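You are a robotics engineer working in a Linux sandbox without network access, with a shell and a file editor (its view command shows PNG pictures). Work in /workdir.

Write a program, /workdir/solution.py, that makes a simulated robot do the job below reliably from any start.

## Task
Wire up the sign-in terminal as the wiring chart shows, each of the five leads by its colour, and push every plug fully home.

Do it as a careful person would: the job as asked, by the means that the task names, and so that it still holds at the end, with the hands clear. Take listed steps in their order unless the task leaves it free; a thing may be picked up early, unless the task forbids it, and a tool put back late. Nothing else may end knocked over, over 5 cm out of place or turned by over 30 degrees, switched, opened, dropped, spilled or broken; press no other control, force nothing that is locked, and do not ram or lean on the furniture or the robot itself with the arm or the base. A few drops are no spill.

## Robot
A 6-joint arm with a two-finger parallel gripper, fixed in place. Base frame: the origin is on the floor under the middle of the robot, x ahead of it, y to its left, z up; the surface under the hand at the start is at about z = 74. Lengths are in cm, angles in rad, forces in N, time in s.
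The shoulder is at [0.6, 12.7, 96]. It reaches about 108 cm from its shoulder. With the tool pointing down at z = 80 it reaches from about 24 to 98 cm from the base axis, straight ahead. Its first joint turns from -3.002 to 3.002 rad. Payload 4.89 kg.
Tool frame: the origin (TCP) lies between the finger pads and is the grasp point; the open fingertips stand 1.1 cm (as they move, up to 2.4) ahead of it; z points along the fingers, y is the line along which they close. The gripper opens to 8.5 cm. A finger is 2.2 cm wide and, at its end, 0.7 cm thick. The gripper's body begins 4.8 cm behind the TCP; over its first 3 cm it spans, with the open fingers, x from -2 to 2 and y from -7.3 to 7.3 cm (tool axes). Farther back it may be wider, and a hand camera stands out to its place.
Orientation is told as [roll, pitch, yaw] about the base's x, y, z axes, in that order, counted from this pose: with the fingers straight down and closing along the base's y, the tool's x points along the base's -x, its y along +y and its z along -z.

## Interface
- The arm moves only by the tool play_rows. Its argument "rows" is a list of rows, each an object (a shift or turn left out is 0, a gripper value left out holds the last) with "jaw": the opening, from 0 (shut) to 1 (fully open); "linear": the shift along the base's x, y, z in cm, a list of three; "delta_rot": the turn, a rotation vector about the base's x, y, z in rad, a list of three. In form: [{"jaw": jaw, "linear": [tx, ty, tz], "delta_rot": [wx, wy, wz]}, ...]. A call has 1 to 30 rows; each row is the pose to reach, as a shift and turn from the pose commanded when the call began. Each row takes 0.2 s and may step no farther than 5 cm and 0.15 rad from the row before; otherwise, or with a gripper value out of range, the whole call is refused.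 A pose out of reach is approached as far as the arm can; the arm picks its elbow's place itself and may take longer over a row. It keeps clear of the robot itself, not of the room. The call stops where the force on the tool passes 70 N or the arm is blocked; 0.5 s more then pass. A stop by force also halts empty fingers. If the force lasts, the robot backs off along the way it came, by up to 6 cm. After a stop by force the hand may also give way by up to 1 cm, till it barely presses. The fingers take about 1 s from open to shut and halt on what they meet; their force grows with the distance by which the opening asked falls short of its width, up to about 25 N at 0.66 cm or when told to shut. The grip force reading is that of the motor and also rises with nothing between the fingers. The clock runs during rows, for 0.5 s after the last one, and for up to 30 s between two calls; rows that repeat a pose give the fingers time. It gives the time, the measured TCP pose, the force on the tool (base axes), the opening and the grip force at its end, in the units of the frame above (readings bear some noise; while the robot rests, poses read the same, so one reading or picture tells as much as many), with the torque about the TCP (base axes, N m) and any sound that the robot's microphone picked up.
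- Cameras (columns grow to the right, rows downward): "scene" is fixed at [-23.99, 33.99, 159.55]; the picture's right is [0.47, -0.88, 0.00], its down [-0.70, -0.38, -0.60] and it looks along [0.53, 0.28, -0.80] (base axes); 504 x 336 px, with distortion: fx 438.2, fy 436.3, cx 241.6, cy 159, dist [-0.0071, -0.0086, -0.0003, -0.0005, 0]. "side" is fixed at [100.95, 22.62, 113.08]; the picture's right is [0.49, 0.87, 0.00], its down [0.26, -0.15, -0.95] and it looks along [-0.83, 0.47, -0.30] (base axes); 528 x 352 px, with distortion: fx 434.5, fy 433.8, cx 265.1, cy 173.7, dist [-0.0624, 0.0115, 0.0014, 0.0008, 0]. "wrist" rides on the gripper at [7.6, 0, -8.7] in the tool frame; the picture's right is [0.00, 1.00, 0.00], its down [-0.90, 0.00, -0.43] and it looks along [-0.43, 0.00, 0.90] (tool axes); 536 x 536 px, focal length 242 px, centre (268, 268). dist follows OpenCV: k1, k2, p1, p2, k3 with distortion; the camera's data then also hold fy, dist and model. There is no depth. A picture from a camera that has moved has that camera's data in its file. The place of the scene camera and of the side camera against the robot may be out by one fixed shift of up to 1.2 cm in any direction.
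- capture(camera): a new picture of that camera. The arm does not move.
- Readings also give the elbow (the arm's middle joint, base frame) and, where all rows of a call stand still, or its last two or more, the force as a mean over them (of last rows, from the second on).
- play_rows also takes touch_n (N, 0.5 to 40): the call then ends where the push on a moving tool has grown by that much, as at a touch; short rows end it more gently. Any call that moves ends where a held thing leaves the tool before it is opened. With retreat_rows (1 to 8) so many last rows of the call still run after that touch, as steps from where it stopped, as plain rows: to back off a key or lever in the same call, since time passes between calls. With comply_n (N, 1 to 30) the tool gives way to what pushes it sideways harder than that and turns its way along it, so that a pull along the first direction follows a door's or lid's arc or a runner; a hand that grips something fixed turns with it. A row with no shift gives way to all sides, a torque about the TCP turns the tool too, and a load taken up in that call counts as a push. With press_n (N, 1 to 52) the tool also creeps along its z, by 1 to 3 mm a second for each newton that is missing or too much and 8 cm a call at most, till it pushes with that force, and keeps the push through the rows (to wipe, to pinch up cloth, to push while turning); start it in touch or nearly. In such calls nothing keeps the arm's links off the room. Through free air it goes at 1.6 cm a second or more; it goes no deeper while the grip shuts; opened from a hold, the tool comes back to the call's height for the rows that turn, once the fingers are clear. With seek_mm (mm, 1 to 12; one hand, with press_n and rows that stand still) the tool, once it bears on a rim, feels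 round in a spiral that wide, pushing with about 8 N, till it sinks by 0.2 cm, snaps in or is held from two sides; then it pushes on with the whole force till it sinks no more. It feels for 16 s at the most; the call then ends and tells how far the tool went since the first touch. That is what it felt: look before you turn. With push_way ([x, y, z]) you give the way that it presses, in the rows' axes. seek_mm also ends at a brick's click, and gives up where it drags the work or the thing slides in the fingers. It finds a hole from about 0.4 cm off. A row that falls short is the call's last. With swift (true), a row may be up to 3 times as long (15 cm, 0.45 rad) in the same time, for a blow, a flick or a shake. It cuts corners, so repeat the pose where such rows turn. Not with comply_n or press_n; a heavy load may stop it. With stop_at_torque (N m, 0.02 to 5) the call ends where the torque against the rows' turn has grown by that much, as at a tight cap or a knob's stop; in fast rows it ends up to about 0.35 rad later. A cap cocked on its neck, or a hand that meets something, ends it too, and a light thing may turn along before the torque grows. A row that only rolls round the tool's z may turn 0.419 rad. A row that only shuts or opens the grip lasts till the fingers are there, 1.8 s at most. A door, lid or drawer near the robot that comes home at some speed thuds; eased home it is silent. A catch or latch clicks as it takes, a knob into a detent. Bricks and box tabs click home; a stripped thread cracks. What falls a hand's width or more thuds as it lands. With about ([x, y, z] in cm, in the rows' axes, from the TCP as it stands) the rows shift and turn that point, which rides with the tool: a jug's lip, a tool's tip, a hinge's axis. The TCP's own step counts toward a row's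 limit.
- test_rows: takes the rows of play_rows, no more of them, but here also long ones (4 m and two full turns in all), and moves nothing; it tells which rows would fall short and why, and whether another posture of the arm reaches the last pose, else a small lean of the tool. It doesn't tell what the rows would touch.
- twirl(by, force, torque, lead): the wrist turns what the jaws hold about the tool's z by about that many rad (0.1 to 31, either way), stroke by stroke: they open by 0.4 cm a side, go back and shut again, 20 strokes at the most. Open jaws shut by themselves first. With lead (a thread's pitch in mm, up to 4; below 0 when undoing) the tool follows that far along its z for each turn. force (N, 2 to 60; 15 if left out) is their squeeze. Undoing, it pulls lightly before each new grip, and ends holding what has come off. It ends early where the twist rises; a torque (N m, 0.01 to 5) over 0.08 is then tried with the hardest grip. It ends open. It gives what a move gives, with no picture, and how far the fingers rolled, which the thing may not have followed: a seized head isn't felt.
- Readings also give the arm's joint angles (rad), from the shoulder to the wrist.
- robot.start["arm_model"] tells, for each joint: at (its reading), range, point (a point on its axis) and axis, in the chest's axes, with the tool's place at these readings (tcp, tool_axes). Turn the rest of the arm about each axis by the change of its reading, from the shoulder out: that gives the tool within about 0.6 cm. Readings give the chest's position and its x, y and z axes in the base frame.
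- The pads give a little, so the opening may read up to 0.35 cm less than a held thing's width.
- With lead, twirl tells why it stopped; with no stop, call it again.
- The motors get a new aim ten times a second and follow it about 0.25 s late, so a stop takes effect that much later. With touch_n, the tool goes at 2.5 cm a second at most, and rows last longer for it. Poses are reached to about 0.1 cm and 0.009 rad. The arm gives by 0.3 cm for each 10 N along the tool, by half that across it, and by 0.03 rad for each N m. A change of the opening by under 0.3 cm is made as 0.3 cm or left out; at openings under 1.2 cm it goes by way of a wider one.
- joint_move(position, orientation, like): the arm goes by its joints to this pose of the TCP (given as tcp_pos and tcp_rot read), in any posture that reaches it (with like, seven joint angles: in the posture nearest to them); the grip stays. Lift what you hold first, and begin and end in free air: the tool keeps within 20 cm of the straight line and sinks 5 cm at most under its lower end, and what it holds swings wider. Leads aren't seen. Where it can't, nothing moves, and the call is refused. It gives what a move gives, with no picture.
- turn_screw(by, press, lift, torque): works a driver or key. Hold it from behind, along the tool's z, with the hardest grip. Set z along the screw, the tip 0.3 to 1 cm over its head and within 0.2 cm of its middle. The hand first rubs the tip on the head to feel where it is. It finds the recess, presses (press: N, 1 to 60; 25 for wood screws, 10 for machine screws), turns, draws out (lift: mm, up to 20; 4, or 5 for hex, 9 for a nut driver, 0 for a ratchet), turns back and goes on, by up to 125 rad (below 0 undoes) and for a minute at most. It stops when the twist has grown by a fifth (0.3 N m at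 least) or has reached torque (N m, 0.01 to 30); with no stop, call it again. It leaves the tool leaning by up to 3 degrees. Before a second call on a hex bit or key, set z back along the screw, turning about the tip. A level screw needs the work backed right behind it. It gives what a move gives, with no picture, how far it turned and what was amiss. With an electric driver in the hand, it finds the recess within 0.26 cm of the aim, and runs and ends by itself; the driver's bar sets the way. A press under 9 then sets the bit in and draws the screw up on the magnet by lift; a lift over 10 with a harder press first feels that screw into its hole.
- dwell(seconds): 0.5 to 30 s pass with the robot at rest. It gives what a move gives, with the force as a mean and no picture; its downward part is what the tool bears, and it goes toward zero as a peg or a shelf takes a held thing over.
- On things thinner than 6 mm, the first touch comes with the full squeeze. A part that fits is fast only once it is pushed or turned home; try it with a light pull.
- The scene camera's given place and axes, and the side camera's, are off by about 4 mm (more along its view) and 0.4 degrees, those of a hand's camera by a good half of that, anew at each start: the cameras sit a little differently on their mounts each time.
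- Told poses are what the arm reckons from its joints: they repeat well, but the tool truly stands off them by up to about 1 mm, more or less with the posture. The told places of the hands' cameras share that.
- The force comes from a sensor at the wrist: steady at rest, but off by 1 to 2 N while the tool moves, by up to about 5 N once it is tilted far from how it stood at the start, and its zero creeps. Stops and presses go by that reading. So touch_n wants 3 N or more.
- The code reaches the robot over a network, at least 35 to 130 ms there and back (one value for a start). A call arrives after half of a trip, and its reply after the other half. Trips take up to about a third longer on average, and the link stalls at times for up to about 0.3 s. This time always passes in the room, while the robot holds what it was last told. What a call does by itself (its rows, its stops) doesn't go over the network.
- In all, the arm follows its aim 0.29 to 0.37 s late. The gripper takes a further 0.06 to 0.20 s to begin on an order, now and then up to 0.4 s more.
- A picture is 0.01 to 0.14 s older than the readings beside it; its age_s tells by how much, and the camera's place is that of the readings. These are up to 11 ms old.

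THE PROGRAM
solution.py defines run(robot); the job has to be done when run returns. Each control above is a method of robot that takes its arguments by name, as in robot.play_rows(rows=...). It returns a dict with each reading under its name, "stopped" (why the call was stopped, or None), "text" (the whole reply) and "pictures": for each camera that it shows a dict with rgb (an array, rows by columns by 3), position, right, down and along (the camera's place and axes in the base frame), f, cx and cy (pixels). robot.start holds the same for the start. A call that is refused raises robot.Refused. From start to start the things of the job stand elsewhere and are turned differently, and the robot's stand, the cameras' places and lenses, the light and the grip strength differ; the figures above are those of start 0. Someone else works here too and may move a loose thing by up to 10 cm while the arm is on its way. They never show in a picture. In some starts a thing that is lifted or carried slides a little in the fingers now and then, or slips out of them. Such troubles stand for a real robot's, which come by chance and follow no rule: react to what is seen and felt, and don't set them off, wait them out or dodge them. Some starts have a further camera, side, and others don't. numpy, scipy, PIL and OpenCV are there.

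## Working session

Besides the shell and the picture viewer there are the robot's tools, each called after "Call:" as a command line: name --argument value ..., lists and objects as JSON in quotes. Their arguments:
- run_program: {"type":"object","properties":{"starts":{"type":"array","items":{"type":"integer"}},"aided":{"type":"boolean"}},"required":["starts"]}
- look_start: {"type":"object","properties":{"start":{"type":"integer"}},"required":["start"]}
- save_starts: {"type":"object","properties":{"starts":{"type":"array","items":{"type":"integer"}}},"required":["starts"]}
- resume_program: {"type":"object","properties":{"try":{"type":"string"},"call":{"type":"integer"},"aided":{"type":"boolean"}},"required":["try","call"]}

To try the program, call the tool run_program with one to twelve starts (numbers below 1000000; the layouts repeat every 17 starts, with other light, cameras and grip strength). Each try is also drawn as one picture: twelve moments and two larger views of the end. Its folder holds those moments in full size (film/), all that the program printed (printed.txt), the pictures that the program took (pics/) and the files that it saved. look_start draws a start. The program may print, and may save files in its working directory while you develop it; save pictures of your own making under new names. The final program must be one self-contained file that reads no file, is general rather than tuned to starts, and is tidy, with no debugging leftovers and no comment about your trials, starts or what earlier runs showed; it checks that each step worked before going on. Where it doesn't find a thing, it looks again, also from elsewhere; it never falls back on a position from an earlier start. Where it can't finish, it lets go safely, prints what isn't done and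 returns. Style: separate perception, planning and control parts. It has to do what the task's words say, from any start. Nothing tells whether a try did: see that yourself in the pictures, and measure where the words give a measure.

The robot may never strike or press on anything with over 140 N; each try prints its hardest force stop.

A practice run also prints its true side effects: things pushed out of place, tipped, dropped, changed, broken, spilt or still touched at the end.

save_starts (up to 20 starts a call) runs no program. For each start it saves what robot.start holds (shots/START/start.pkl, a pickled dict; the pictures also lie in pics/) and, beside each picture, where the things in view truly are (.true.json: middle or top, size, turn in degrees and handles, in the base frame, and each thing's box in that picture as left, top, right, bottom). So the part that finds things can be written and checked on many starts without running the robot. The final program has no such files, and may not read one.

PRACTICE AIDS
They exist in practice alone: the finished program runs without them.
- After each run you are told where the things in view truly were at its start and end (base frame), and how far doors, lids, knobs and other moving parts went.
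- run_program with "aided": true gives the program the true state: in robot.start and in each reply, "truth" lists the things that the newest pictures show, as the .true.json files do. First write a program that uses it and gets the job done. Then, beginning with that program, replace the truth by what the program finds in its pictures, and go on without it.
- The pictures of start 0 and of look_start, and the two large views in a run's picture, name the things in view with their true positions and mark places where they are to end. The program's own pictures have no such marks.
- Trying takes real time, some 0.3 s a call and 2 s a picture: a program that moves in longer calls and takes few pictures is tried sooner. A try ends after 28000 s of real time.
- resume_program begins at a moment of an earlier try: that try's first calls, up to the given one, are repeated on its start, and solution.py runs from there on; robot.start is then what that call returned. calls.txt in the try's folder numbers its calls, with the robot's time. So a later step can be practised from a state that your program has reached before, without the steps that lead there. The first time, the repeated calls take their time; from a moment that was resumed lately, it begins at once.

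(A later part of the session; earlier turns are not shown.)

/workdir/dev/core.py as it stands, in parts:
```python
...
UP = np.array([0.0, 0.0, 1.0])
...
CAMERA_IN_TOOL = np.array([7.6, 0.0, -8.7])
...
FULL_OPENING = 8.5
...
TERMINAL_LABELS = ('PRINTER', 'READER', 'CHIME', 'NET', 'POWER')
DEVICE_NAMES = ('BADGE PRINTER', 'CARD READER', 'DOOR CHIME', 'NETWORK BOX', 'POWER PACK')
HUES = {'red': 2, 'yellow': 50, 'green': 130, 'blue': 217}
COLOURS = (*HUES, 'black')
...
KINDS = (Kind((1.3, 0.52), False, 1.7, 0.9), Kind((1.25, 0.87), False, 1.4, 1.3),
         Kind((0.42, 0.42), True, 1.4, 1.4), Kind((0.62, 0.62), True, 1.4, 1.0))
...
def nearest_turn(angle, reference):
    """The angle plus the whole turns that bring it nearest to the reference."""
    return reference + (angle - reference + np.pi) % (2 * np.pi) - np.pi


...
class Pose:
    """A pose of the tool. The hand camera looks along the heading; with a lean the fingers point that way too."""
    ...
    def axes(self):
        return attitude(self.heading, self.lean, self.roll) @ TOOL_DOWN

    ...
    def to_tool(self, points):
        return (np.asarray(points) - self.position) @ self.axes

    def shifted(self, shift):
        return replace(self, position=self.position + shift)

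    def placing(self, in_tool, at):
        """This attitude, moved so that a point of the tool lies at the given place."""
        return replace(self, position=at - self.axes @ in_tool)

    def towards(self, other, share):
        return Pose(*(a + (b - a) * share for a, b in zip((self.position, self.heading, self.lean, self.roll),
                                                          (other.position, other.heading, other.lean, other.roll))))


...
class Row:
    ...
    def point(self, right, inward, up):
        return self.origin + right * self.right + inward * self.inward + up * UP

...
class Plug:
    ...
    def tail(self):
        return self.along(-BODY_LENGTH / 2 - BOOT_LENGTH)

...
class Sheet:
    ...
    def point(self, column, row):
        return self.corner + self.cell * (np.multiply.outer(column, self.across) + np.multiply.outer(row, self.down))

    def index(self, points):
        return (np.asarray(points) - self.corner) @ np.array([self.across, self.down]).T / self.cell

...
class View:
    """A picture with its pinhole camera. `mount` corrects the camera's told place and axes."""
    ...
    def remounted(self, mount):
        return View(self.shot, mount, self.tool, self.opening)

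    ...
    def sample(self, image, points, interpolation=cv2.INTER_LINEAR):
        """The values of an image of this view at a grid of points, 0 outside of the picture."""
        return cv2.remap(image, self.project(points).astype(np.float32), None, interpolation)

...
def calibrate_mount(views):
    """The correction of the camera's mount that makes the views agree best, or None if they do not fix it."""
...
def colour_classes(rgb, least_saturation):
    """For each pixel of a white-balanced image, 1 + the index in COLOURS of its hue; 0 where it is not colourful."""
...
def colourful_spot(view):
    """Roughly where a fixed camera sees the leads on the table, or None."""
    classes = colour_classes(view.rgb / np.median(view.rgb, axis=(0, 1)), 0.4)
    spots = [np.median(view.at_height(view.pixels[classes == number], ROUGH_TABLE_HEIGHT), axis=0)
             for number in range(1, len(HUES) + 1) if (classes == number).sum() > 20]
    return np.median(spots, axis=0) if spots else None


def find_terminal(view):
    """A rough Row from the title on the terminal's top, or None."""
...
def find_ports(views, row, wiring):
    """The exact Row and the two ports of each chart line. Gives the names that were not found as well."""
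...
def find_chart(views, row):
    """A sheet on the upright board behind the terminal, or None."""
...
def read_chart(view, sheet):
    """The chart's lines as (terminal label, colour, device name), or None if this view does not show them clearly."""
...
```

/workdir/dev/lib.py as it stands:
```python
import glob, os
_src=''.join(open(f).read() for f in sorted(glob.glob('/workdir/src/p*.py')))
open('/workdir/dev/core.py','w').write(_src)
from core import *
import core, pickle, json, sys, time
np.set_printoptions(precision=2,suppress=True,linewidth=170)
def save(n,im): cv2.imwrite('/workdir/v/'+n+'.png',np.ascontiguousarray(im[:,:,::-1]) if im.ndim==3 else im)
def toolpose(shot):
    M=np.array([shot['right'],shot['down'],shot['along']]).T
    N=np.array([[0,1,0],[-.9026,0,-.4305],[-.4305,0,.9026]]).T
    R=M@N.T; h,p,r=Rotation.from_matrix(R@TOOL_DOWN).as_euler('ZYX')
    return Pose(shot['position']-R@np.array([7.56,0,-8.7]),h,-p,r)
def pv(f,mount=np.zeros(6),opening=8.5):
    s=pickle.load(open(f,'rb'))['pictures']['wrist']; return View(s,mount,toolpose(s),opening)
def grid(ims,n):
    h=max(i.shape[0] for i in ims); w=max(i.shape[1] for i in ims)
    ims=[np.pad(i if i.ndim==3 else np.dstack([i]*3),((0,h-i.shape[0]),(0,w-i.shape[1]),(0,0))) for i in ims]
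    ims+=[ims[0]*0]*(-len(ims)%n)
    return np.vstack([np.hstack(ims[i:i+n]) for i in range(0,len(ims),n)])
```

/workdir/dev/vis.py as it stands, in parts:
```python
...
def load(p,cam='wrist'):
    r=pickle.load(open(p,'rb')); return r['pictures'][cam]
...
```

```bash
cd /workdir && python - <<'E'
import pickle
s=pickle.load(open('shots/0/start.pkl','rb'))
for k,v in s.items():
    if k not in('pictures','text','truth'): print(k,v)
print({k:(v if k!='rgb' else v.shape) for k,v in s['pictures']['scene'].items()})
import numpy as np
for i in range(17):
    s=pickle.load(open(f'shots/{i}/start.pkl','rb')); print(i,s['tcp_pos'],s['tcp_rot'],list(s['pictures']),s['chest position'],s['pictures']['wrist']['f'],s['pictures']['wrist']['rgb'].shape)
E
grep -n "heard\|since\|^depth\|^move" runs/007_start0/log.txt | sed -n 14,50p | cut -c1-170
```

```text
stopped None
time_s 0.0
tcp_pos [53.93, 34.98, 103.71]
tcp_rot [0.0, 0.0, 0.0]
wrist_force [0.0, 0.0, 0.0]
ft_torque [0.0, 0.0, 0.0]
gripper_width 8.51
finger_force 0.1
joint angles [0.403, 0.232, 0.0, 1.583, 1.813, 1.571, 0.401]
elbow [14.7, 4.53, 137.4]
chest position [-0.01, -0.01, 96.0]
chest axes [[1.0, -0.0004, 0.0], [0.0004, 1.0, 0.0], [0.0, 0.0, 1.0]]
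arm_model {'at': [0.40265, 0.23143, 0.0, 1.58232, 1.8134, 1.57027, 0.4023], 'range': [[-2.96706, 2.96706], [-1.65806, 1.95477], [0.0, 0.0], [0.03491, 2.86234], [-1.15192, 4.76475], [-2.96706, 2.96706], [-3.05433, 3.05433]], 'point': [[6.0, 0.0, 0.0], [0.59, 12.7, 0.0], [0.59, 12.7, 0.0], [14.7, 4.47, 41.37], [49.7, 19.38, 31.93], [44.72, 31.06, 31.93], [53.92, 34.98, 21.93]], 'axis': [[0.0, 0.0, 1.0], [-0.3919, 0.92, 0.0], [0.0, 0.0, 0.0], [-0.3919, 0.92, 0.0], [0.3919, -0.92, 0.0], [-0.92, -0.3919, 0.0003], [-0.0005, 0.0004, -1.0]], 'slides': [False, False, False, False, False, False, False], 'tcp': [53.91, 34.99, 7.73], 'tool_axes': [[-1.0, -0.0005, 0.0005], [-0.0005, 1.0, 0.0004], [-0.0005, 0.0004, -1.0]]}
{'position': array([-23.99,  33.99, 159.55]), 'right': array([ 0.472 , -0.8816,  0.    ]), 'down': array([-0.7041, -0.377 , -0.6018]), 'along': array([ 0.5305,  0.284 , -0.7987]), 'f': 438.2, 'cx': 241.6, 'cy': 159.0, 'fy': 436.3, 'dist': array([-0.0071, -0.0086, -0.0003, -0.0005,  0.    ]), 'model': 'radial', 'age_s': 0.098, 'rgb': (336, 504, 3)}
0 [53.93, 34.98, 103.71] [0.0, 0.0, 0.0] ['scene', 'wrist', 'side'] [-0.01, -0.01, 96.0] 241.6 (536, 536, 3)
1 [12.99, 53.37, 103.03] [0.0, 0.0, 0.0] ['scene', 'wrist', 'side'] [-0.0, 0.01, 96.01] 241.6 (536, 536, 3)
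2 [-11.35, 56.17, 109.15] [-0.003, 0.0, -0.004] ['scene', 'wrist', 'side'] [0.0, -0.01, 96.02] 241.6 (536, 536, 3)
3 [-7.56, 60.95, 104.2] [0.002, 0.0, 0.0] ['scene', 'wrist', 'side'] [0.01, 0.02, 96.0] 241.6 (536, 536, 3)
4 [32.15, 50.27, 108.25] [0.0, 0.0, 0.0] ['scene', 'wrist', 'side'] [0.0, -0.01, 96.01] 241.6 (536, 536, 3)
5 [7.68, 45.25, 108.9] [0.0, -0.003, 0.0] ['scene', 'wrist', 'side'] [-0.01, -0.01, 96.01] 241.6 (536, 536, 3)
6 [31.04, 34.32, 101.62] [0.0, 0.0, 0.0] ['scene', 'wrist', 'side'] [0.01, 0.01, 96.0] 241.6 (536, 536, 3)
7 [30.13, 39.61, 106.64] [0.0, 0.0, 0.0] ['scene', 'wrist', 'side'] [0.01, 0.01, 96.0] 241.6 (536, 536, 3)
8 [26.27, 56.65, 110.09] [0.0, 0.0, -0.002] ['scene', 'wrist', 'side'] [0.0, -0.01, 95.99] 241.6 (536, 536, 3)
9 [37.17, 52.24, 104.02] [0.0, 0.0, -0.002] ['scene', 'wrist', 'side'] [0.0, 0.01, 96.0] 241.6 (536, 536, 3)
10 [15.41, 53.87, 110.78] [0.0, 0.0, 0.0] ['scene', 'wrist', 'side'] [-0.0, 0.0, 96.0] 241.6 (536, 536, 3)
11 [0.97, 45.37, 104.02] [-0.002, 0.0, 0.0] ['scene', 'wrist', 'side'] [-0.0, 0.01, 96.0] 241.6 (536, 536, 3)
12 [49.23, 35.59, 101.33] [0.0, 0.0, -0.002] ['scene', 'wrist', 'side'] [0.0, 0.01, 95.99] 241.6 (536, 536, 3)
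13 [38.37, 50.35, 104.82] [0.0, 0.0, 0.002] ['scene', 'wrist', 'side'] [0.01, -0.01, 96.01] 241.6 (536, 536, 3)
14 [37.13, 38.45, 100.75] [0.0, 0.0, -0.002] ['scene', 'wrist', 'side'] [0.01, -0.0, 95.99] 241.6 (536, 536, 3)
15 [-4.67, 55.81, 109.37] [0.0, 0.0, 0.0] ['scene', 'wrist', 'side'] [0.03, -0.02, 96.0] 241.6 (536, 536, 3)
16 [21.91, 53.24, 105.46] [0.0, 0.0, -0.002] ['scene', 'wrist', 'side'] [-0.0, 0.02, 95.99] 241.6 (536, 536, 3)
47:move [58.19 63.75 82.77] err [-0.06  0.08 -0.09] [ 0.0068  0.0058 -0.0054] F [0.7, 0.0, -1.0] w 3.28 0.1 None pics []
48:move [58.19 63.75 76.77] err [-0.05  0.13 -0.08] [ 0.0069  0.0058 -0.0074] F [0.6, -0.4, -0.7] w 3.28 0.1 None pics []
49:move [58.19 63.75 76.77] err [-0.05  0.13 -0.06] [ 0.0069  0.0058 -0.0074] F [0.7, -0.3, 0.0] w 1.72 25.1 None pics []
51:move [58.19 63.75 83.77] err [-0.09  0.12 -0.08] [ 0.0069  0.0058 -0.0074] F [1.0, -0.2, -1.7] w 1.72 25.0 None pics []
52:move [21.25 70.72 83.08] err [-0.09  0.13 -0.05] [-0.0039  0.0132 -0.006 ] F [1.5, -0.2, 0.2] w 1.72 24.5 None pics []
53:move [21.25 72.72 79.08] err [-0.12  0.11 -0.03] [-0.004   0.0113 -0.0047] F [0.8, -0.5, 0.2] w 1.72 25.0 None pics []
55:move [21.25 75.02 79.08] err [-0.14 -1.4  -0.06] [-0.004   0.0113 -0.0047] F [0.7, -0.1, -0.2] w 1.72 25.0 stopped in row 6: the force on the tool changed by as much a
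82:depth [-0.14       -0.10492184 -0.06      ]
94:the tool went since the first touch: [0.08, 0.9, 0.26]
97:heard: snap
99:depth [0.         1.01507816 0.28      ]
101:move [21.25 74.74 79.36] err [-0.01  0.07 -0.07] [0. 0. 0.] F [0.5, -0.5, -0.2] w 2.99 0.0 None pics []
102:move [21.25 73.74 84.36] err [ 0.02  0.03 -0.06] [0. 0. 0.] F [0.6, 0.3, 0.1] w 2.99 0.1 None pics []
105:move [21.25 69.74 88.  ] err [ 0.02  0.06 -0.04] [ 0.002 -0.    -0.002] F [0.6, -0.3, 0.2] w 2.99 0.0 None pics []
106:move [49.63 63.56 82.77] err [ 0.01  0.01 -0.02] [-0.002   0.0008 -0.0009] F [0.5, -0.1, -0.9] w 3.32 0.1 None pics []
107:move [49.63 63.56 76.77] err [ 0.02  0.03 -0.07] [-0.002   0.0008  0.0011] F [1.0, -0.4, -0.9] w 3.28 0.1 None pics []
108:move [49.63 63.56 76.77] err [ 0.03  0.03 -0.06] [-0.002   0.0008  0.0011] F [1.1, -0.5, -0.4] w 1.41 24.6 None pics []
110:move [49.63 63.56 83.77] err [ 0.03  0.03 -0.02] [-0.002   0.0008  0.0011] F [0.4, -0.7, -1.5] w 1.41 24.6 None pics []
111:move [52.8  70.36 83.08] err [-0.06  0.08 -0.03] [ 0.006  -0.     -0.0038] F [0.5, -0.9, 0.0] w 1.41 24.1 None pics []
112:move [52.8  72.36 79.08] err [ 0.03  0.09 -0.05] [-0.001  -0.0028 -0.0048] F [1.7, -0.7, 0.2] w 1.41 24.5 None pics []
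114:move [52.8  75.06 79.08] err [-0.01 -1.38 -0.05] [-0.003  -0.0038 -0.0052] F [0.8, -2.2, 0.2] w 1.41 25.3 stopped in row 9: the force on the tool changed by as much a
141:depth [-0.01        0.32490824 -0.05      ]
153:the tool went since the first touch: [0.02, 1.02, 0.2]
156:heard: snap
158:depth [0.04       1.42490824 0.18      ]
160:move [52.84 74.78 79.26] err [-0.05  0.1  -0.11] [-0.002   0.0019  0.0006] F [1.4, -1.2, -0.3] w 2.99 0.0 None pics []
161:move [52.84 73.78 84.26] err [-0.04  0.1  -0.04] [-0.002   0.0019  0.0006] F [0.9, -0.4, -0.2] w 2.99 0.0 None pics []
164:move [52.84 69.78 88.  ] err [-0.02  0.09 -0.07] [-0.001 -0.    -0.   ] F [1.2, 0.0, -0.6] w 2.99 0.0 None pics []
165:move [17.38 60.   82.77] err [-0.02  0.1  -0.07] [-0.0038 -0.001   0.0018] F [0.1, -0.6, 0.0] w 3.32 0.1 None pics []
166:move [17.38 60.   76.77] err [-0.04  0.12 -0.02] [-0.0038 -0.001   0.0018] F [0.1, -0.6, 1.0] w 3.28 0.1 None pics []
167:move [17.38 60.   76.77] err [-0.04  0.11 -0.01] [-0.0038 -0.001   0.0018] F [-0.1, -0.4, 1.2] w 1.41 24.9 None pics []
169:move [17.38 60.   83.77] err [ 0.02  0.09 -0.08] [-0.0038 -0.001   0.0018] F [-0.1, -0.2, 0.0] w 1.41 25.3 None pics []
170:move [30.85 70.36 83.13] err [ 0.02  0.06 -0.06] [ 0.002  -0.0019  0.0015] F [0.9, -0.9, 0.1] w 1.41 24.5 None pics []
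171:move [30.85 72.36 79.13] err [ 0.01  0.08 -0.02] [ 0.001  -0.0019  0.0015] F [1.2, -1.0, 0.0] w 1.41 24.7 None pics []
173:move [30.85 75.06 79.13] err [ 0.01 -1.4  -0.09] [-0.001  -0.0019  0.0015] F [0.9, -2.5, 0.0] w 1.41 25.0 stopped in row 9: the force on the tool changed by as much a
200:depth [ 0.01  0.3  -0.09]
212:the tool went since the first touch: [0.0, 1.06, 0.22]
```

```bash
cd /workdir && cat > src/p5_control.py <<'E'

# ======================================================================================================================
# Control
# ======================================================================================================================

class Hand:
    """The gripper with its camera. Every move starts from the measured pose, so that errors do not add up."""
    ROWS_PER_CALL = 20

    def __init__(self, robot):
        self.robot, self.reading = robot, robot.start
        self.mount = np.zeros(6)

    @property
    def pose(self):
        roll, pitch, yaw = self.reading['tcp_rot']
        joints = self.reading['joint angles']
        return Pose(np.array(self.reading['tcp_pos']), nearest_turn(yaw, joints[0] - joints[-1]), -pitch, roll)

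    @property
    def opening(self):
        return self.reading['gripper_width']

    def move(self, target, step=4.0, turn=0.13, opening=None, **options):
        """Go straight to a pose. Tells whether the tool got there."""
        start = self.pose
        swing = np.linalg.norm([target.heading - start.heading, target.lean - start.lean, target.roll - start.roll])
        count = int(max(np.linalg.norm(target.position - start.position) / step, swing / turn)) + 1
        poses = [start.towards(target, min(number / count, 1)) for number in range(1, count + 2)]
        jaw = {} if opening is None else {'jaw': opening / FULL_OPENING}
        for chunk in np.array_split(poses, len(poses) // self.ROWS_PER_CALL + 1):
            base = self.pose
            rows = [{'linear': (pose.position - base.position).tolist(),
                     'delta_rot': Rotation.from_matrix(pose.axes @ base.axes.T).as_rotvec().tolist(), **jaw}
                    for pose in chunk]
            self.reading = self.robot.play_rows(rows=rows, **options)
            if self.reading['stopped'] or np.abs(self.pose.to_tool(chunk[-1].position)).max() > 0.6:
                return False
        return abs(self.pose.heading - target.heading) < 0.05

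    def set_opening(self, opening):
        self.reading = self.robot.play_rows(rows=[{'jaw': opening / FULL_OPENING}] * 3)

    def look(self):
        return View(self.robot.capture(camera='wrist')['pictures']['wrist'], self.mount, self.pose, self.opening)
E
cat > src/p6_job.py <<'E'

def run(robot):
    hand = Hand(robot)
    spot = colourful_spot(View(robot.start['pictures']['scene']))
    hand.move(hand.pose.shifted(UP * (112 - hand.pose.position[2])))
    hand.move(Pose(spot + UP * 38, np.arctan2(spot[1], spot[0]), 0.3))
    row = find_terminal(hand.look())
    log('row', row)
    views = []
    for right, inward, up, turn, lean, roll in SURVEY:
        hand.move(Pose(np.zeros(3), row.heading + turn, lean, roll).placing(CAMERA_IN_TOOL, row.point(right, inward, up)))
        views.append(hand.look())
    for right, inward, up, turn, lean, roll in OVER:
        hand.move(Pose(np.zeros(3), row.heading + turn, lean, roll).placing(CAMERA_IN_TOOL, row.point(right, inward, up)))
        views.append(hand.look())

SURVEY = ((6, -24, 26, 0.0, 0.8, 0.0), (-8, -22, 24, -0.1, 0.85, 0.0), (-24, -12, 27, 0.3, 0.25, 0.0),
          (-34, -17, 14, -0.3, 0.6, 0.0), (-20, -17, 14, 0.35, 0.6, -0.25), (-7, -17, 13, -0.3, 0.65, 0.25),
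          (7, -17, 13, 0.3, 0.65, -0.25), (20, -17, 14, -0.35, 0.6, 0.25), (33, -17, 14, 0.2, 0.6, 0.0),
          (28, -11, 24, -0.4, 0.2, 0.0), (12, -10, 26, -0.1, 0.15, 0.3), (-14, -10, 26, 0.0, 0.15, -0.3))
OVER = ((-22, -22, 36, 0, 0.1, 0), (0, -8, 40, 0, -0.2, 0), (22, -22, 36, 0, 0.1, 0))
E
cat > dev/tail.py <<'E'

# ---- dev tail
import pickle as _pickle, time as _time
np.set_printoptions(precision=2, suppress=True, linewidth=200)
def log(*a):
    with open('log.txt', 'a') as f: print(*a, file=f)
_N = [0]
_TRUTH = [None]
def _look(self):
    r = self.robot.capture(camera='wrist')
    v = View(r['pictures']['wrist'], self.mount, self.pose, self.opening)
    _TRUTH[0] = r.get('truth'); v.number = _N[0]
    shot = dict(v.shot); shot['png'] = cv2.imencode('.png', shot.pop('rgb'))[1]
    p = self.pose
    _pickle.dump(dict(shot=shot, mount=self.mount, tool=(p.position, p.heading, p.lean, p.roll), opening=self.opening, truth=r.get('truth')), open('v%03d.pkl' % _N[0], 'wb'))
    _N[0] += 1
    return v
Hand.look = _look
_move = Hand.move
def _logged_move(self, target, *a, **k):
    ok = _move(self, target, *a, **k)
    if not ok:
        log('   move short', target.position, round(target.heading, 2), 'at', self.pose.position, self.reading['stopped'], [l for l in self.reading['text'].split('\n') if 'reach' in l], self.reading['wrist_force'])
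    return ok
Hand.move = _logged_move
E
cat > build.sh <<'E'
#!/bin/sh
# ./build.sh dev [extra]  -> solution.py with logging tail ; ./build.sh -> clean
cd /workdir
cat src/p*.py > solution.py
if [ "$1" = dev ]; then cat dev/tail.py $2 >> solution.py; fi
python -m py_compile solution.py && wc -l solution.py
E
chmod +x build.sh; ./build.sh dev
cat >> dev/lib.py <<'E'
def rundir(n,s): return glob.glob(f'/workdir/runs/*_start{s}')and [d for d in sorted(glob.glob(f'/workdir/runs/*_start{s}')) if n is None or int(os.path.basename(d)[:3])==n][-1]
def lv(d,i,mount=None):
    r=pickle.load(open(f'{d}/v{i:03d}.pkl','rb')); s=r['shot']; s['rgb']=cv2.imdecode(s['png'],1)
    v=View(s,r['mount'] if mount is None else mount,Pose(*r['tool']),r['opening']); v.truth=r['truth']; return v
FACE=[77,67,67,67,72,67,67,72,67,67,77,67,77,67,67,67,77]
CX=[26,31,36,36,41,36,36,41,31,46,36,36,31,36,46,41,36]
E
```

```text
659 solution.py
```

Call:
run_program --starts '[0,7,9,12,16]' --aided true

```text
start 0: the program ran to its end; ended at 45 s after 33 calls; force stops 0; side effects: none; picture: runs/008_start0/film.png
truly, at the start (base frame, cm): blue lead middle [12.9, 71.0, 74.3]; blue plug middle [33.2, 63.8, 74.6], turned -115.0 degrees; blue plug middle [-8.6, 74.2, 74.6], turned 77.0 degrees; red lead middle [37.7, 58.5, 74.2]; red plug middle [16.1, 53.3, 74.6], turned 104.0 degrees; red plug middle [59.1, 64.1, 74.6], turned -69.0 degrees; green lead middle [23.4, 71.6, 74.4]; green plug middle [45.5, 72.3, 74.6], turned -89.0 degrees; green plug middle [3.2, 63.9, 74.7], turned 132.0 degrees; yellow lead middle [28.5, 61.6, 74.2]; yellow plug middle [6.2, 60.0, 74.6], turned 94.0 degrees; yellow plug middle [50.8, 63.7, 74.6], turned -83.0 degrees; black lead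 middle [25.7, 67.7, 74.2]; black plug middle [47.7, 67.1, 74.6], turned -91.0 degrees; black plug middle [3.5, 68.2, 74.6], turned 87.0 degrees; blue tray middle [69.0, 7.0, 75.7], turned -90.0 degrees
truly, at the end (base frame, cm): blue lead middle [12.9, 71.0, 74.3]; blue plug middle [33.2, 63.8, 74.6], turned -115.0 degrees; blue plug middle [-8.6, 74.2, 74.6], turned 77.0 degrees; red lead middle [37.7, 58.5, 74.2]; red plug middle [16.1, 53.3, 74.6], turned 104.0 degrees; red plug middle [59.1, 64.1, 74.6], turned -69.0 degrees; green lead middle [23.4, 71.6, 74.4]; green plug middle [45.5, 72.3, 74.6], turned -89.0 degrees; green plug middle [3.2, 63.9, 74.7], turned 132.0 degrees; yellow lead middle [28.5, 61.6, 74.2]; yellow plug middle [6.2, 60.0, 74.6], turned 94.0 degrees; yellow plug middle [50.8, 63.7, 74.6], turned -83.0 degrees; black lead middle [25.7, 67.7, 74.2]; black plug middle [47.7, 67.1, 74.6], turned -91.0 degrees; black plug middle [3.5, 68.2, 74.6], turned 87.0 degrees; wiring chart middle [22.5, 97.0, 88.7], turned 3.0 degrees

start 7: the program ran to its end; ended at 44 s after 33 calls; force stops 0; side effects: none; picture: runs/008_start7/film.png
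truly, at the start (base frame, cm): blue lead middle [36.5, 55.0, 74.3]; blue plug middle [58.5, 57.4, 74.6], turned -83.0 degrees; blue plug middle [14.5, 52.9, 74.6], turned 96.0 degrees; red lead middle [48.1, 56.7, 74.2]; red plug middle [27.1, 51.2, 74.6], turned 91.0 degrees; red plug middle [69.3, 62.2, 74.6], turned -79.0 degrees; green lead middle [32.1, 66.0, 74.2]; green plug middle [54.2, 68.1, 74.6], turned -89.0 degrees; green plug middle [10.0, 64.7, 74.6], turned 87.0 degrees; yellow lead middle [58.1, 55.7, 74.3]; yellow plug middle [35.8, 56.8, 74.7], turned 84.0 degrees; yellow plug middle [80.4, 55.2, 74.6], turned -92.0 degrees; black lead middle [30.2, 68.7, 74.3]; black plug middle [51.7, 64.1, 74.6], turned -103.0 degrees; black plug middle [8.3, 68.5, 74.6], turned 102.0 degrees
truly, at the end (base frame, cm): blue lead middle [36.5, 55.0, 74.3]; blue plug middle [58.5, 57.4, 74.6], turned -83.0 degrees; blue plug middle [14.5, 52.9, 74.6], turned 96.0 degrees; red lead middle [48.1, 56.7, 74.2]; red plug middle [27.1, 51.2, 74.6], turned 91.0 degrees; red plug middle [69.3, 62.2, 74.6], turned -79.0 degrees; green lead middle [32.1, 66.0, 74.2]; green plug middle [54.2, 68.1, 74.6], turned -89.0 degrees; green plug middle [10.0, 64.7, 74.6], turned 87.0 degrees; yellow lead middle [58.1, 55.7, 74.3]; yellow plug middle [35.8, 56.8, 74.7], turned 84.0 degrees; yellow plug middle [80.4, 55.2, 74.6], turned -92.0 degrees; black lead middle [30.2, 68.7, 74.3]; black plug middle [51.7, 64.1, 74.6], turned -103.0 degrees; black plug middle [8.3, 68.5, 74.6], turned 102.0 degrees; wiring chart middle [42.1, 93.0, 88.7], turned -2.0 degrees

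start 9: the program ran to its end; ended at 46 s after 33 calls; force stops 0; side effects: none; picture: runs/008_start9/film.png
truly, at the start (base frame, cm): blue lead middle [31.5, 58.3, 74.2]; blue plug middle [53.5, 54.9, 74.6], turned -99.0 degrees; blue plug middle [9.6, 61.6, 74.6], turned 81.0 degrees; red lead middle [36.3, 47.3, 74.2]; red plug middle [14.3, 49.9, 74.6], turned 83.0 degrees; red plug middle [58.3, 44.7, 74.6], turned -97.0 degrees; green lead middle [39.9, 61.0, 74.5]; green plug middle [61.8, 64.1, 74.6], turned -87.0 degrees; green plug middle [18.2, 60.9, 74.8], turned 76.0 degrees; yellow lead middle [57.0, 49.0, 74.2]; yellow plug middle [34.6, 50.1, 74.6], turned 87.0 degrees; yellow plug middle [79.3, 47.9, 74.6], turned -93.0 degrees; black lead middle [47.3, 59.8, 74.2]; black plug middle [69.2, 56.5, 74.6], turned -99.0 degrees; black plug middle [25.8, 64.6, 74.6], turned 76.0 degrees; wiring chart middle [50.3, 87.4, 88.7], turned 2.0 degrees
truly, at the end (base frame, cm): blue lead middle [31.5, 58.3, 74.2]; blue plug middle [53.5, 54.9, 74.6], turned -99.0 degrees; blue plug middle [9.6, 61.6, 74.6], turned 81.0 degrees; red lead middle [36.3, 47.3, 74.2]; red plug middle [14.3, 49.9, 74.6], turned 83.0 degrees; red plug middle [58.3, 44.7, 74.6], turned -97.0 degrees; green lead middle [39.9, 61.0, 74.5]; green plug middle [61.8, 64.1, 74.6], turned -87.0 degrees; green plug middle [18.2, 60.9, 74.8], turned 76.0 degrees; yellow lead middle [57.0, 49.0, 74.2]; yellow plug middle [34.6, 50.1, 74.6], turned 87.0 degrees; yellow plug middle [79.3, 47.9, 74.6], turned -93.0 degrees; black lead middle [47.3, 59.8, 74.2]; black plug middle [69.2, 56.5, 74.6], turned -99.0 degrees; black plug middle [25.8, 64.6, 74.6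], turned 76.0 degrees; wiring chart middle [50.3, 87.4, 88.7], turned 2.0 degrees

start 12: the program ran to its end; ended at 43 s after 33 calls; force stops 0; side effects: none; picture: runs/008_start12/film.png
truly, at the start (base frame, cm): blue lead middle [25.9, 60.0, 74.4]; blue plug middle [47.7, 63.4, 74.6], turned -81.0 degrees; blue plug middle [4.0, 56.7, 74.6], turned 99.0 degrees; red lead middle [37.4, 50.9, 74.2]; red plug middle [15.3, 52.3, 74.6], turned 87.0 degrees; red plug middle [59.5, 49.6, 74.6], turned -94.0 degrees; green lead middle [31.7, 72.2, 74.2]; green plug middle [54.0, 70.3, 74.6], turned -93.0 degrees; green plug middle [9.4, 73.3, 74.6], turned 88.0 degrees; yellow lead middle [44.0, 64.8, 74.3]; yellow plug middle [22.4, 58.9, 74.8], turned 107.0 degrees; yellow plug middle [65.7, 70.0, 74.6], turned -76.0 degrees; black lead middle [31.8, 71.5, 74.3]; black plug middle [53.4, 74.5, 74.6], turned -94.0 degrees; black plug middle [10.2, 68.1, 74.6], turned 92.0 degrees
truly, at the end (base frame, cm): blue lead middle [25.9, 60.0, 74.4]; blue plug middle [47.7, 63.4, 74.6], turned -81.0 degrees; blue plug middle [4.0, 56.7, 74.6], turned 99.0 degrees; red lead middle [37.4, 50.9, 74.2]; red plug middle [15.3, 52.3, 74.6], turned 87.0 degrees; red plug middle [59.5, 49.6, 74.6], turned -94.0 degrees; green lead middle [31.7, 72.2, 74.2]; green plug middle [54.0, 70.3, 74.6], turned -93.0 degrees; green plug middle [9.4, 73.3, 74.6], turned 88.0 degrees; yellow lead middle [44.0, 64.8, 74.3]; yellow plug middle [22.4, 58.9, 74.8], turned 107.0 degrees; yellow plug middle [65.7, 70.0, 74.6], turned -76.0 degrees; black lead middle [31.8, 71.5, 74.3]; black plug middle [53.4, 74.5, 74.6], turned -94.0 degrees; black plug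 middle [10.2, 68.1, 74.6], turned 92.0 degrees

start 16: the program ran to its end; ended at 44 s after 33 calls; force stops 0; side effects: none; picture: runs/008_start16/film.png
truly, at the start (base frame, cm): blue lead middle [41.9, 64.8, 74.2]; blue plug middle [63.7, 68.4, 74.6], turned -80.0 degrees; blue plug middle [20.1, 61.3, 74.6], turned 97.0 degrees; red lead middle [40.4, 51.4, 74.2]; red plug middle [18.5, 54.9, 74.6], turned 81.0 degrees; red plug middle [62.2, 48.0, 74.6], turned -99.0 degrees; green lead middle [27.6, 73.8, 74.2]; green plug middle [49.9, 71.8, 74.6], turned -95.0 degrees; green plug middle [5.3, 75.9, 74.6], turned 85.0 degrees; yellow lead middle [50.0, 62.4, 74.2]; yellow plug middle [28.1, 58.4, 74.6], turned 101.0 degrees; yellow plug middle [72.0, 66.5, 74.6], turned -79.0 degrees; black lead middle [37.3, 63.8, 74.4]; black plug middle [59.0, 62.8, 74.6], turned -72.0 degrees; black plug middle [15.5, 66.0, 74.6], turned 99.0 degrees
truly, at the end (base frame, cm): blue lead middle [41.9, 64.8, 74.2]; blue plug middle [63.7, 68.4, 74.6], turned -80.0 degrees; blue plug middle [20.1, 61.3, 74.6], turned 97.0 degrees; red lead middle [40.4, 51.4, 74.2]; red plug middle [18.5, 54.9, 74.6], turned 81.0 degrees; red plug middle [62.2, 48.0, 74.6], turned -99.0 degrees; green lead middle [27.6, 73.8, 74.2]; green plug middle [49.9, 71.8, 74.6], turned -95.0 degrees; green plug middle [5.3, 75.9, 74.6], turned 85.0 degrees; yellow lead middle [50.0, 62.4, 74.2]; yellow plug middle [28.1, 58.4, 74.6], turned 101.0 degrees; yellow plug middle [72.0, 66.5, 74.6], turned -79.0 degrees; black lead middle [37.3, 63.8, 74.4]; black plug middle [59.0, 62.8, 74.6], turned -72.0 degrees; black plug middle [15.5, 66.0, 74.6], turned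 99.0 degrees
```

```bash
cd /workdir; cat runs/008_*/log.txt; cat > dev/t1.py <<'E'
from lib import *
d=rundir(8,7)
save('a',grid([cv2.resize(lv(d,i).rgb[:430],None,fx=.75,fy=.75,interpolation=cv2.INTER_AREA) for i in range(16)],4))
E
cd dev && python t1.py
```

```text
row Row(origin=array([26.2 , 77.46, 74.  ]), heading=np.float64(1.579522973054868))
row Row(origin=array([31.36, 77.26, 74.  ]), heading=np.float64(1.5707963267948966))
row Row(origin=array([36.32, 76.83, 74.  ]), heading=np.float64(1.5707963267948966))
   move short [67.9  74.28 90.98] 1.17 at [67.72 73.87 90.45] None ['out of reach, approached as far as the arm can: row 6 (row 6: joint 3 at its end (1 is at the shoulder); short by 0.7 cm and 0.07 rad)'] [0.1, -0.2, -0.2]
row Row(origin=array([41.21, 72.37, 74.  ]), heading=np.float64(1.5707963267948966))
   move short [72.78 69.82 90.98] 1.17 at [72.57 69.38 90.4 ] None ['out of reach, approached as far as the arm can: row 6 (row 6: joint 3 at its end (1 is at the shoulder); short by 0.8 cm and 0.07 rad)'] [0.3, 0.0, -1.8]
row Row(origin=array([46.05, 67.04, 74.  ]), heading=np.float64(1.5707963267948966))
```

View /workdir/v/a.png

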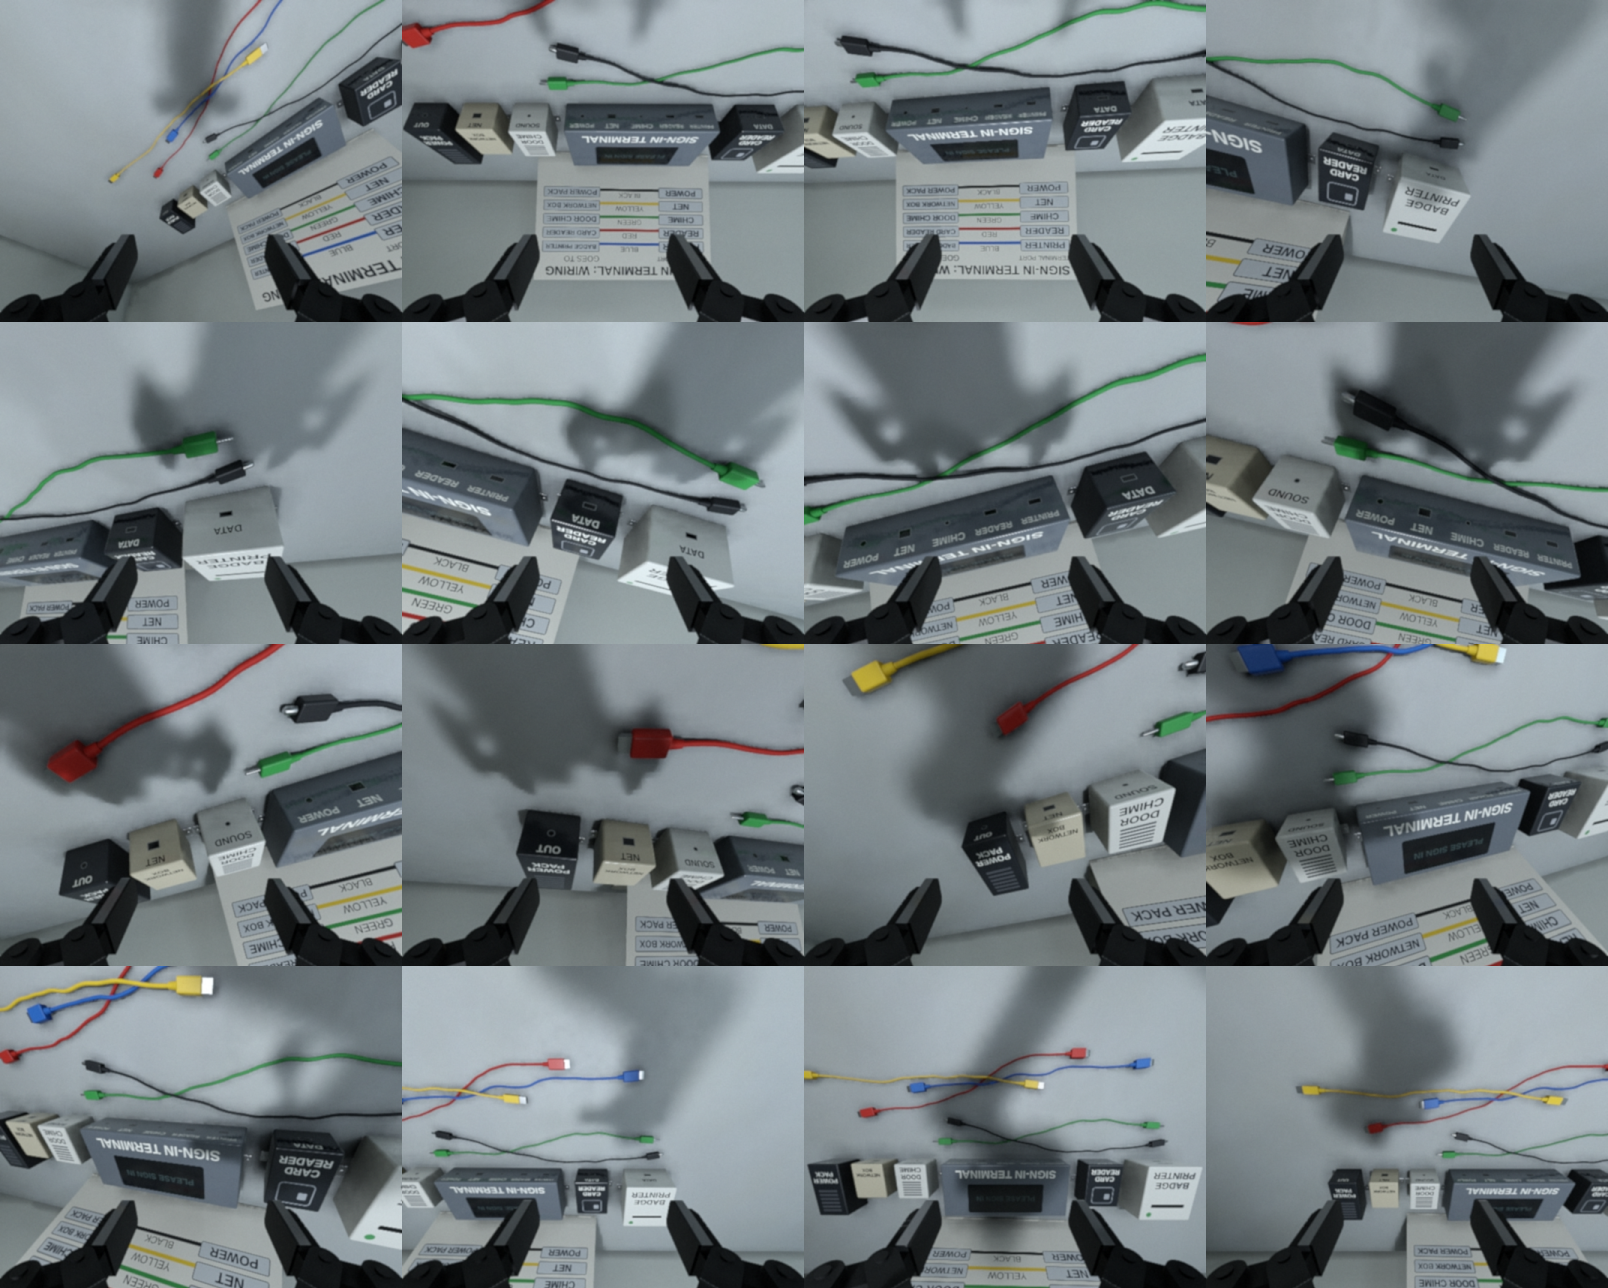

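```bash
cd /workdir && cat > dev/t3.py <<'E'
from lib import *
OFF={'BADGE PRINTER':-31.55,'CARD READER':-19.55,'PRINTER':-9.6,'READER':-4.8,'CHIME':0,'NET':4.8,'POWER':9.6,'DOOR CHIME':18.27,'NETWORK BOX':26.8,'POWER PACK':35.3}
for s in map(int,sys.argv[2:]):
    d=rundir(int(sys.argv[1]),s); t=time.time()
    views=[lv(d,i) for i in range(1,13)]
    m=calibrate_mount(views); print(s,'mount',np.array2string(m,precision=4),round(time.time()-t,1)); np.save(d+'/mount.npy',m)
    views=[v.remounted(m) for v in views]
    row=find_terminal(lv(d,0,m)); print(row)
    t=time.time(); sheet=find_chart(views[:2],row); print(sheet.corner,sheet.across,sheet.down)
    w=[read_chart(v,sheet) for v in views[:2]]; print(w[0], w[0]==w[1],round(time.time()-t,1))
    t=time.time(); row,ports,missing=find_ports(views,row,w[0] or w[1]); print(row,missing,round(time.time()-t,1))
    for p in ports: print('   %-14s'%p.name,p.position-[CX[s%17]+OFF[p.name],FACE[s%17],77],KINDS.index(p.kind),round(p.box_height,1))
E
cd dev && python t3.py 8 0 7 9 12 16
```

```text
0 mount [-0.0465 -0.2492  0.2443  0.0064  0.0006  0.0064] 5.8
Row(origin=array([26.07, 77.03, 74.  ]), heading=np.float64(1.5707963267948966))
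[ -5.5   99.61 110.95] [ 1.    0.05 -0.  ] [ 0.01 -0.26 -0.96]
None True 1.2Traceback (most recent call last):
  File "/workdir/dev/t3.py", line 11, in <module>
    t=time.time(); row,ports,missing=find_ports(views,row,w[0] or w[1]); print(row,missing,round(time.time()-t,1))
                                     ~~~~~~~~~~^^^^^^^^^^^^^^^^^^^^^^^^
  File "/workdir/dev/core.py", line 490, in find_ports
    labels = {label: locate(views, front, text_patterns(label, 0.85, 1.2, front.cell), 0.2)[0] for label, _, _ in wiring}
                                                                                                                  ^^^^^^
TypeError: 'NoneType' object is not iterable
```

```bash
cd /workdir && cat > dev/t1.py <<'E'
from lib import *
ims=[]
for s in (0,7):
    d=rundir(8,s); views=[lv(d,i) for i in range(1,13)]
    m=calibrate_mount(views); views=[v.remounted(m) for v in views]
    row=find_terminal(lv(d,0,m)); sheet=find_chart(views[:2],row)
    for view in views[:2]:
        rgb = view.sample(view.rgb, sheet.points)
        seen = view.sample(view.unhidden, sheet.points, cv2.INTER_NEAREST)
        ims.append(rgb//(2-seen[...,None]))
        rgb=rgb.astype(np.float32)
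        rgb /= np.maximum(np.median(rgb[rgb.shape[0] // 3:-rgb.shape[0] // 3, rgb.shape[1] // 3:-rgb.shape[1] // 3],axis=(0, 1)), 1)
        classes = colour_classes(rgb, 0.35)
        paper = cv2.morphologyEx(rgb.max(2), cv2.MORPH_CLOSE, np.ones((round(1.5 / sheet.cell), 1), np.uint8))
        classes[(classes == 0) & (rgb.max(2) < 0.5 * paper)] = len(COLOURS)
        ims.append(np.array([[255,255,255],[255,0,0],[230,200,0],[0,200,0],[0,0,255],[0,0,0]],np.uint8)[classes])
save('a',grid(ims,4)[:,:])
E
cd dev && python t1.py
```

```text
(no output)
```

View /workdir/v/a.png

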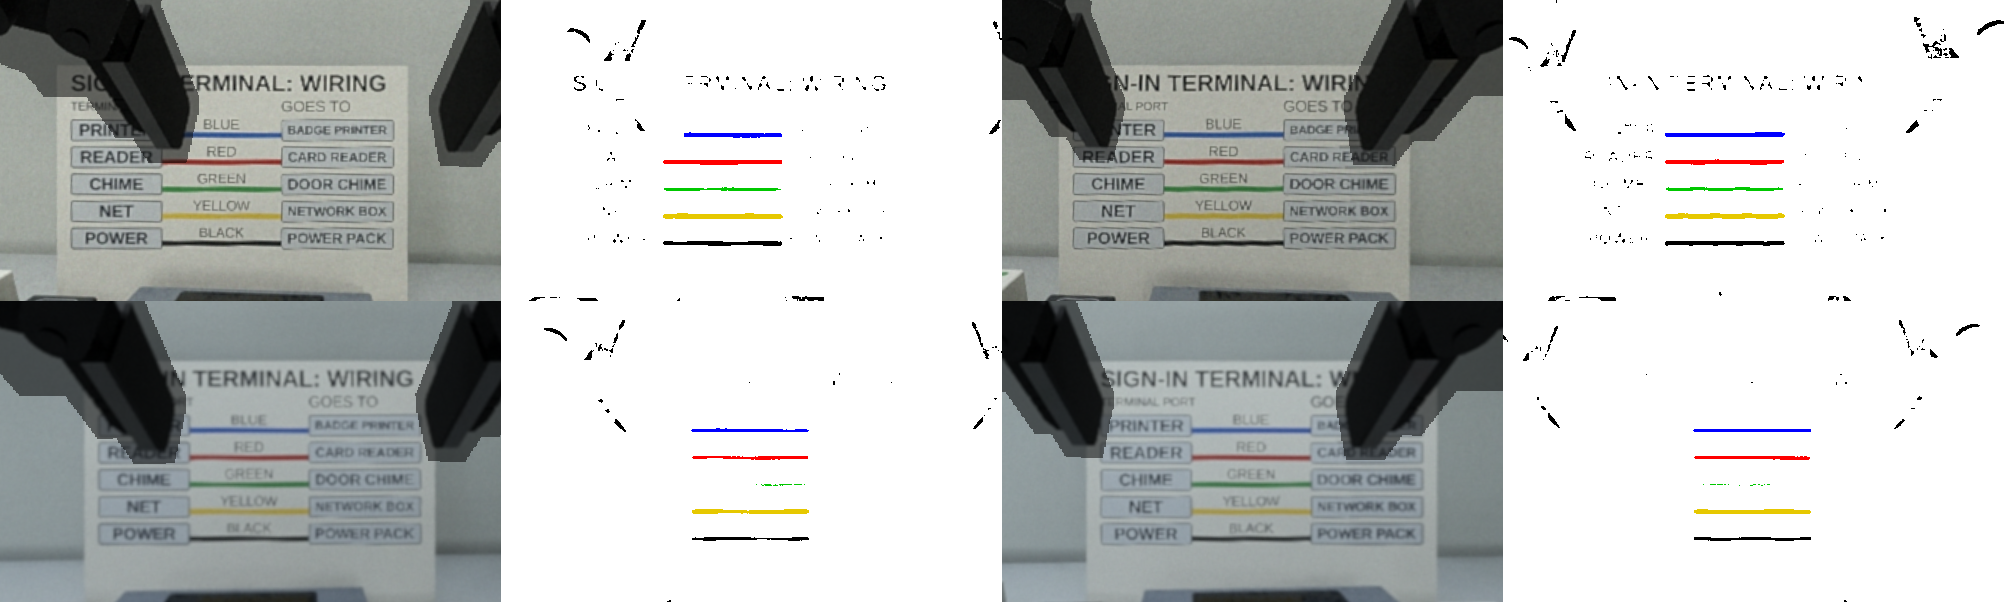

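```bash
cd /workdir && python - <<'E'
s=open('src/p2_survey.py').read()
s=s.replace("classes = colour_classes(rgb, 0.35)","classes = colour_classes(rgb, 0.24)").replace("rgb.max(2) < 0.5 * paper","rgb.max(2) < 0.6 * paper")
open('src/p2_survey.py','w').write(s)
s=open('dev/t3.py').read()
s=s.replace("w[0] or w[1])","list(zip(TERMINAL_LABELS,('blue','red','green','yellow','black'),DEVICE_NAMES)))")
open('dev/t3.py','w').write(s)
E
cd dev && python t3.py 8 0 7 9 12 16
```

```text
0 mount [-0.0465 -0.2492  0.2443  0.0064  0.0006  0.0064] 4.6
Row(origin=array([26.07, 77.03, 74.  ]), heading=np.float64(1.5707963267948966))
[ -5.5   99.61 110.95] [ 1.    0.05 -0.  ] [ 0.01 -0.26 -0.96]
None True 1.4
Row(origin=array([26.07, 77.02, 73.96]), heading=np.float64(1.570631587987227)) [] 3.0
   PRINTER        [ 0.05  0.01 -0.04] 0 6.0
   BADGE PRINTER  [12.09  0.04 -0.05] 0 6.0
   READER         [ 0.05  0.   -0.04] 0 6.0
   CARD READER    [ 0.09  0.04 -0.05] 0 6.0
   CHIME          [ 0.06 -0.01 -0.04] 2 6.0
   DOOR CHIME     [ 0.07  0.01 -0.04] 2 6.2
   NET            [ 0.05  0.01 -0.04] 1 6.0
   NETWORK BOX    [ 0.03  0.03 -0.05] 1 6.0
   POWER          [ 0.05  0.   -0.04] 3 6.0
   POWER PACK     [ 0.04  0.02 -0.04] 3 6.0
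7 mount [ 0.0075 -0.3101  0.1504  0.0013  0.0029 -0.002 ] 3.7
Row(origin=array([40.99, 72.03, 74.  ]), heading=np.float64(1.5707963267948966))
[ 11.12  97.76 110.38] [ 1.   -0.03  0.  ] [-0.01 -0.26 -0.97]
None True 1.2
Row(origin=array([40.99, 71.98, 73.97]), heading=np.float64(1.5711694888411243)) [] 3.0
   PRINTER        [-0.01 -0.02 -0.04] 0 6.0
   BADGE PRINTER  [12.05 -0.04 -0.03] 0 6.0
   READER         [-0.   -0.02 -0.04] 0 6.0
   CARD READER    [ 0.05 -0.04 -0.03] 0 6.0
   CHIME          [-0.   -0.03 -0.04] 2 6.0
   DOOR CHIME     [ 0.03 -0.04 -0.02] 2 6.2
   NET            [ 0.01  0.   -0.05] 1 6.0
   NETWORK BOX    [-0.   -0.01 -0.02] 1 6.0
   POWER          [ 0.01  0.01 -0.06] 2 6.0
   POWER PACK     [ 0.   -0.01 -0.01] 3 6.0
9 mount [ 0.0844 -0.0301 -0.1733 -0.0009 -0.0015  0.0001] 3.8
Row(origin=array([46.04, 67.04, 74.  ]), heading=np.float64(1.5707963267948966))
[ 19.33  90.24 111.02] [ 1.    0.03 -0.  ] [ 0.01 -0.26 -0.97]
None True 1.2
Row(origin=array([46.04, 66.97, 74.01]), heading=np.float64(1.569758766167194)) [] 2.9
   PRINTER        [ 0.05 -0.02  0.01] 0 6.0
   BADGE PRINTER  [12.11 -0.01  0.01] 0 6.0
   READER         [ 0.06 -0.03  0.01] 0 6.0
   CARD READER    [ 0.11 -0.01  0.01] 0 6.0
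   CHIME          [ 0.05 -0.05  0.01] 2 6.0
   DOOR CHIME     [ 0.08 -0.05  0.01] 2 6.2
   NET            [ 0.06 -0.02  0.  ] 1 6.0
   NETWORK BOX    [ 0.04 -0.05  0.02] 1 6.0
   POWER          [ 0.05 -0.04  0.01] 3 6.0
   POWER PACK     [ 0.04 -0.08  0.04] 3 6.0
12 mount [ 0.0031 -0.0408 -0.5955  0.0028  0.0009  0.002 ] 4.0
Row(origin=array([31.02, 77.1 , 74.  ]), heading=np.float64(1.5707963267948966))
[  0.71 100.65 111.33] [ 1.    0.02 -0.  ] [ 0.   -0.26 -0.97]
None True 1.3
Row(origin=array([31.02, 76.98, 74.04]), heading=np.float64(1.5701080455443246)) [] 2.9
   PRINTER        [ 0.05 -0.01  0.04] 0 6.0
   BADGE PRINTER  [66.91 -0.04  0.05] 3 6.0
   READER         [ 0.05 -0.    0.03] 0 6.0
   CARD READER    [ 0.09 -0.    0.04] 0 6.0
   CHIME          [ 0.06 -0.02  0.02] 2 6.0
   DOOR CHIME     [ 0.09 -0.04  0.03] 2 6.2
   NET            [ 0.05 -0.02  0.04] 1 6.0
   NETWORK BOX    [ 0.06 -0.03  0.04] 1 6.0
   POWER          [ 0.04 -0.01  0.05] 2 6.0
   POWER PACK     [ 0.07 -0.04  0.05] 3 6.0
16 mount [ 0.1113 -0.0508 -0.0707  0.0007  0.0036  0.0018] 4.0
Row(origin=array([36.02, 76.92, 74.  ]), heading=np.float64(1.5707963267948966))
[  5.75 100.57 111.11] [ 1.    0.06 -0.  ] [ 0.02 -0.26 -0.97]
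None True 1.2
Row(origin=array([36.02, 76.92, 73.98]), heading=np.float64(1.57060468537457)) [] 3.1
   PRINTER        [ 0.04 -0.1  -0.01] 0 6.0
   BADGE PRINTER  [66.89 -0.1  -0.01] 3 6.0
   READER         [ 0.03 -0.1  -0.01] 0 6.0
   CARD READER    [ 0.08 -0.06 -0.03] 0 6.0
   CHIME          [ 0.03 -0.08 -0.02] 2 6.0
   DOOR CHIME     [ 0.07 -0.1  -0.02] 2 6.2
   NET            [ 0.03 -0.06 -0.03] 1 6.0
   NETWORK BOX    [ 0.03 -0.04 -0.07] 1 6.0
   POWER          [ 0.04 -0.06 -0.03] 3 6.0
   POWER PACK     [ 0.04 -0.1  -0.01] 3 6.0
```

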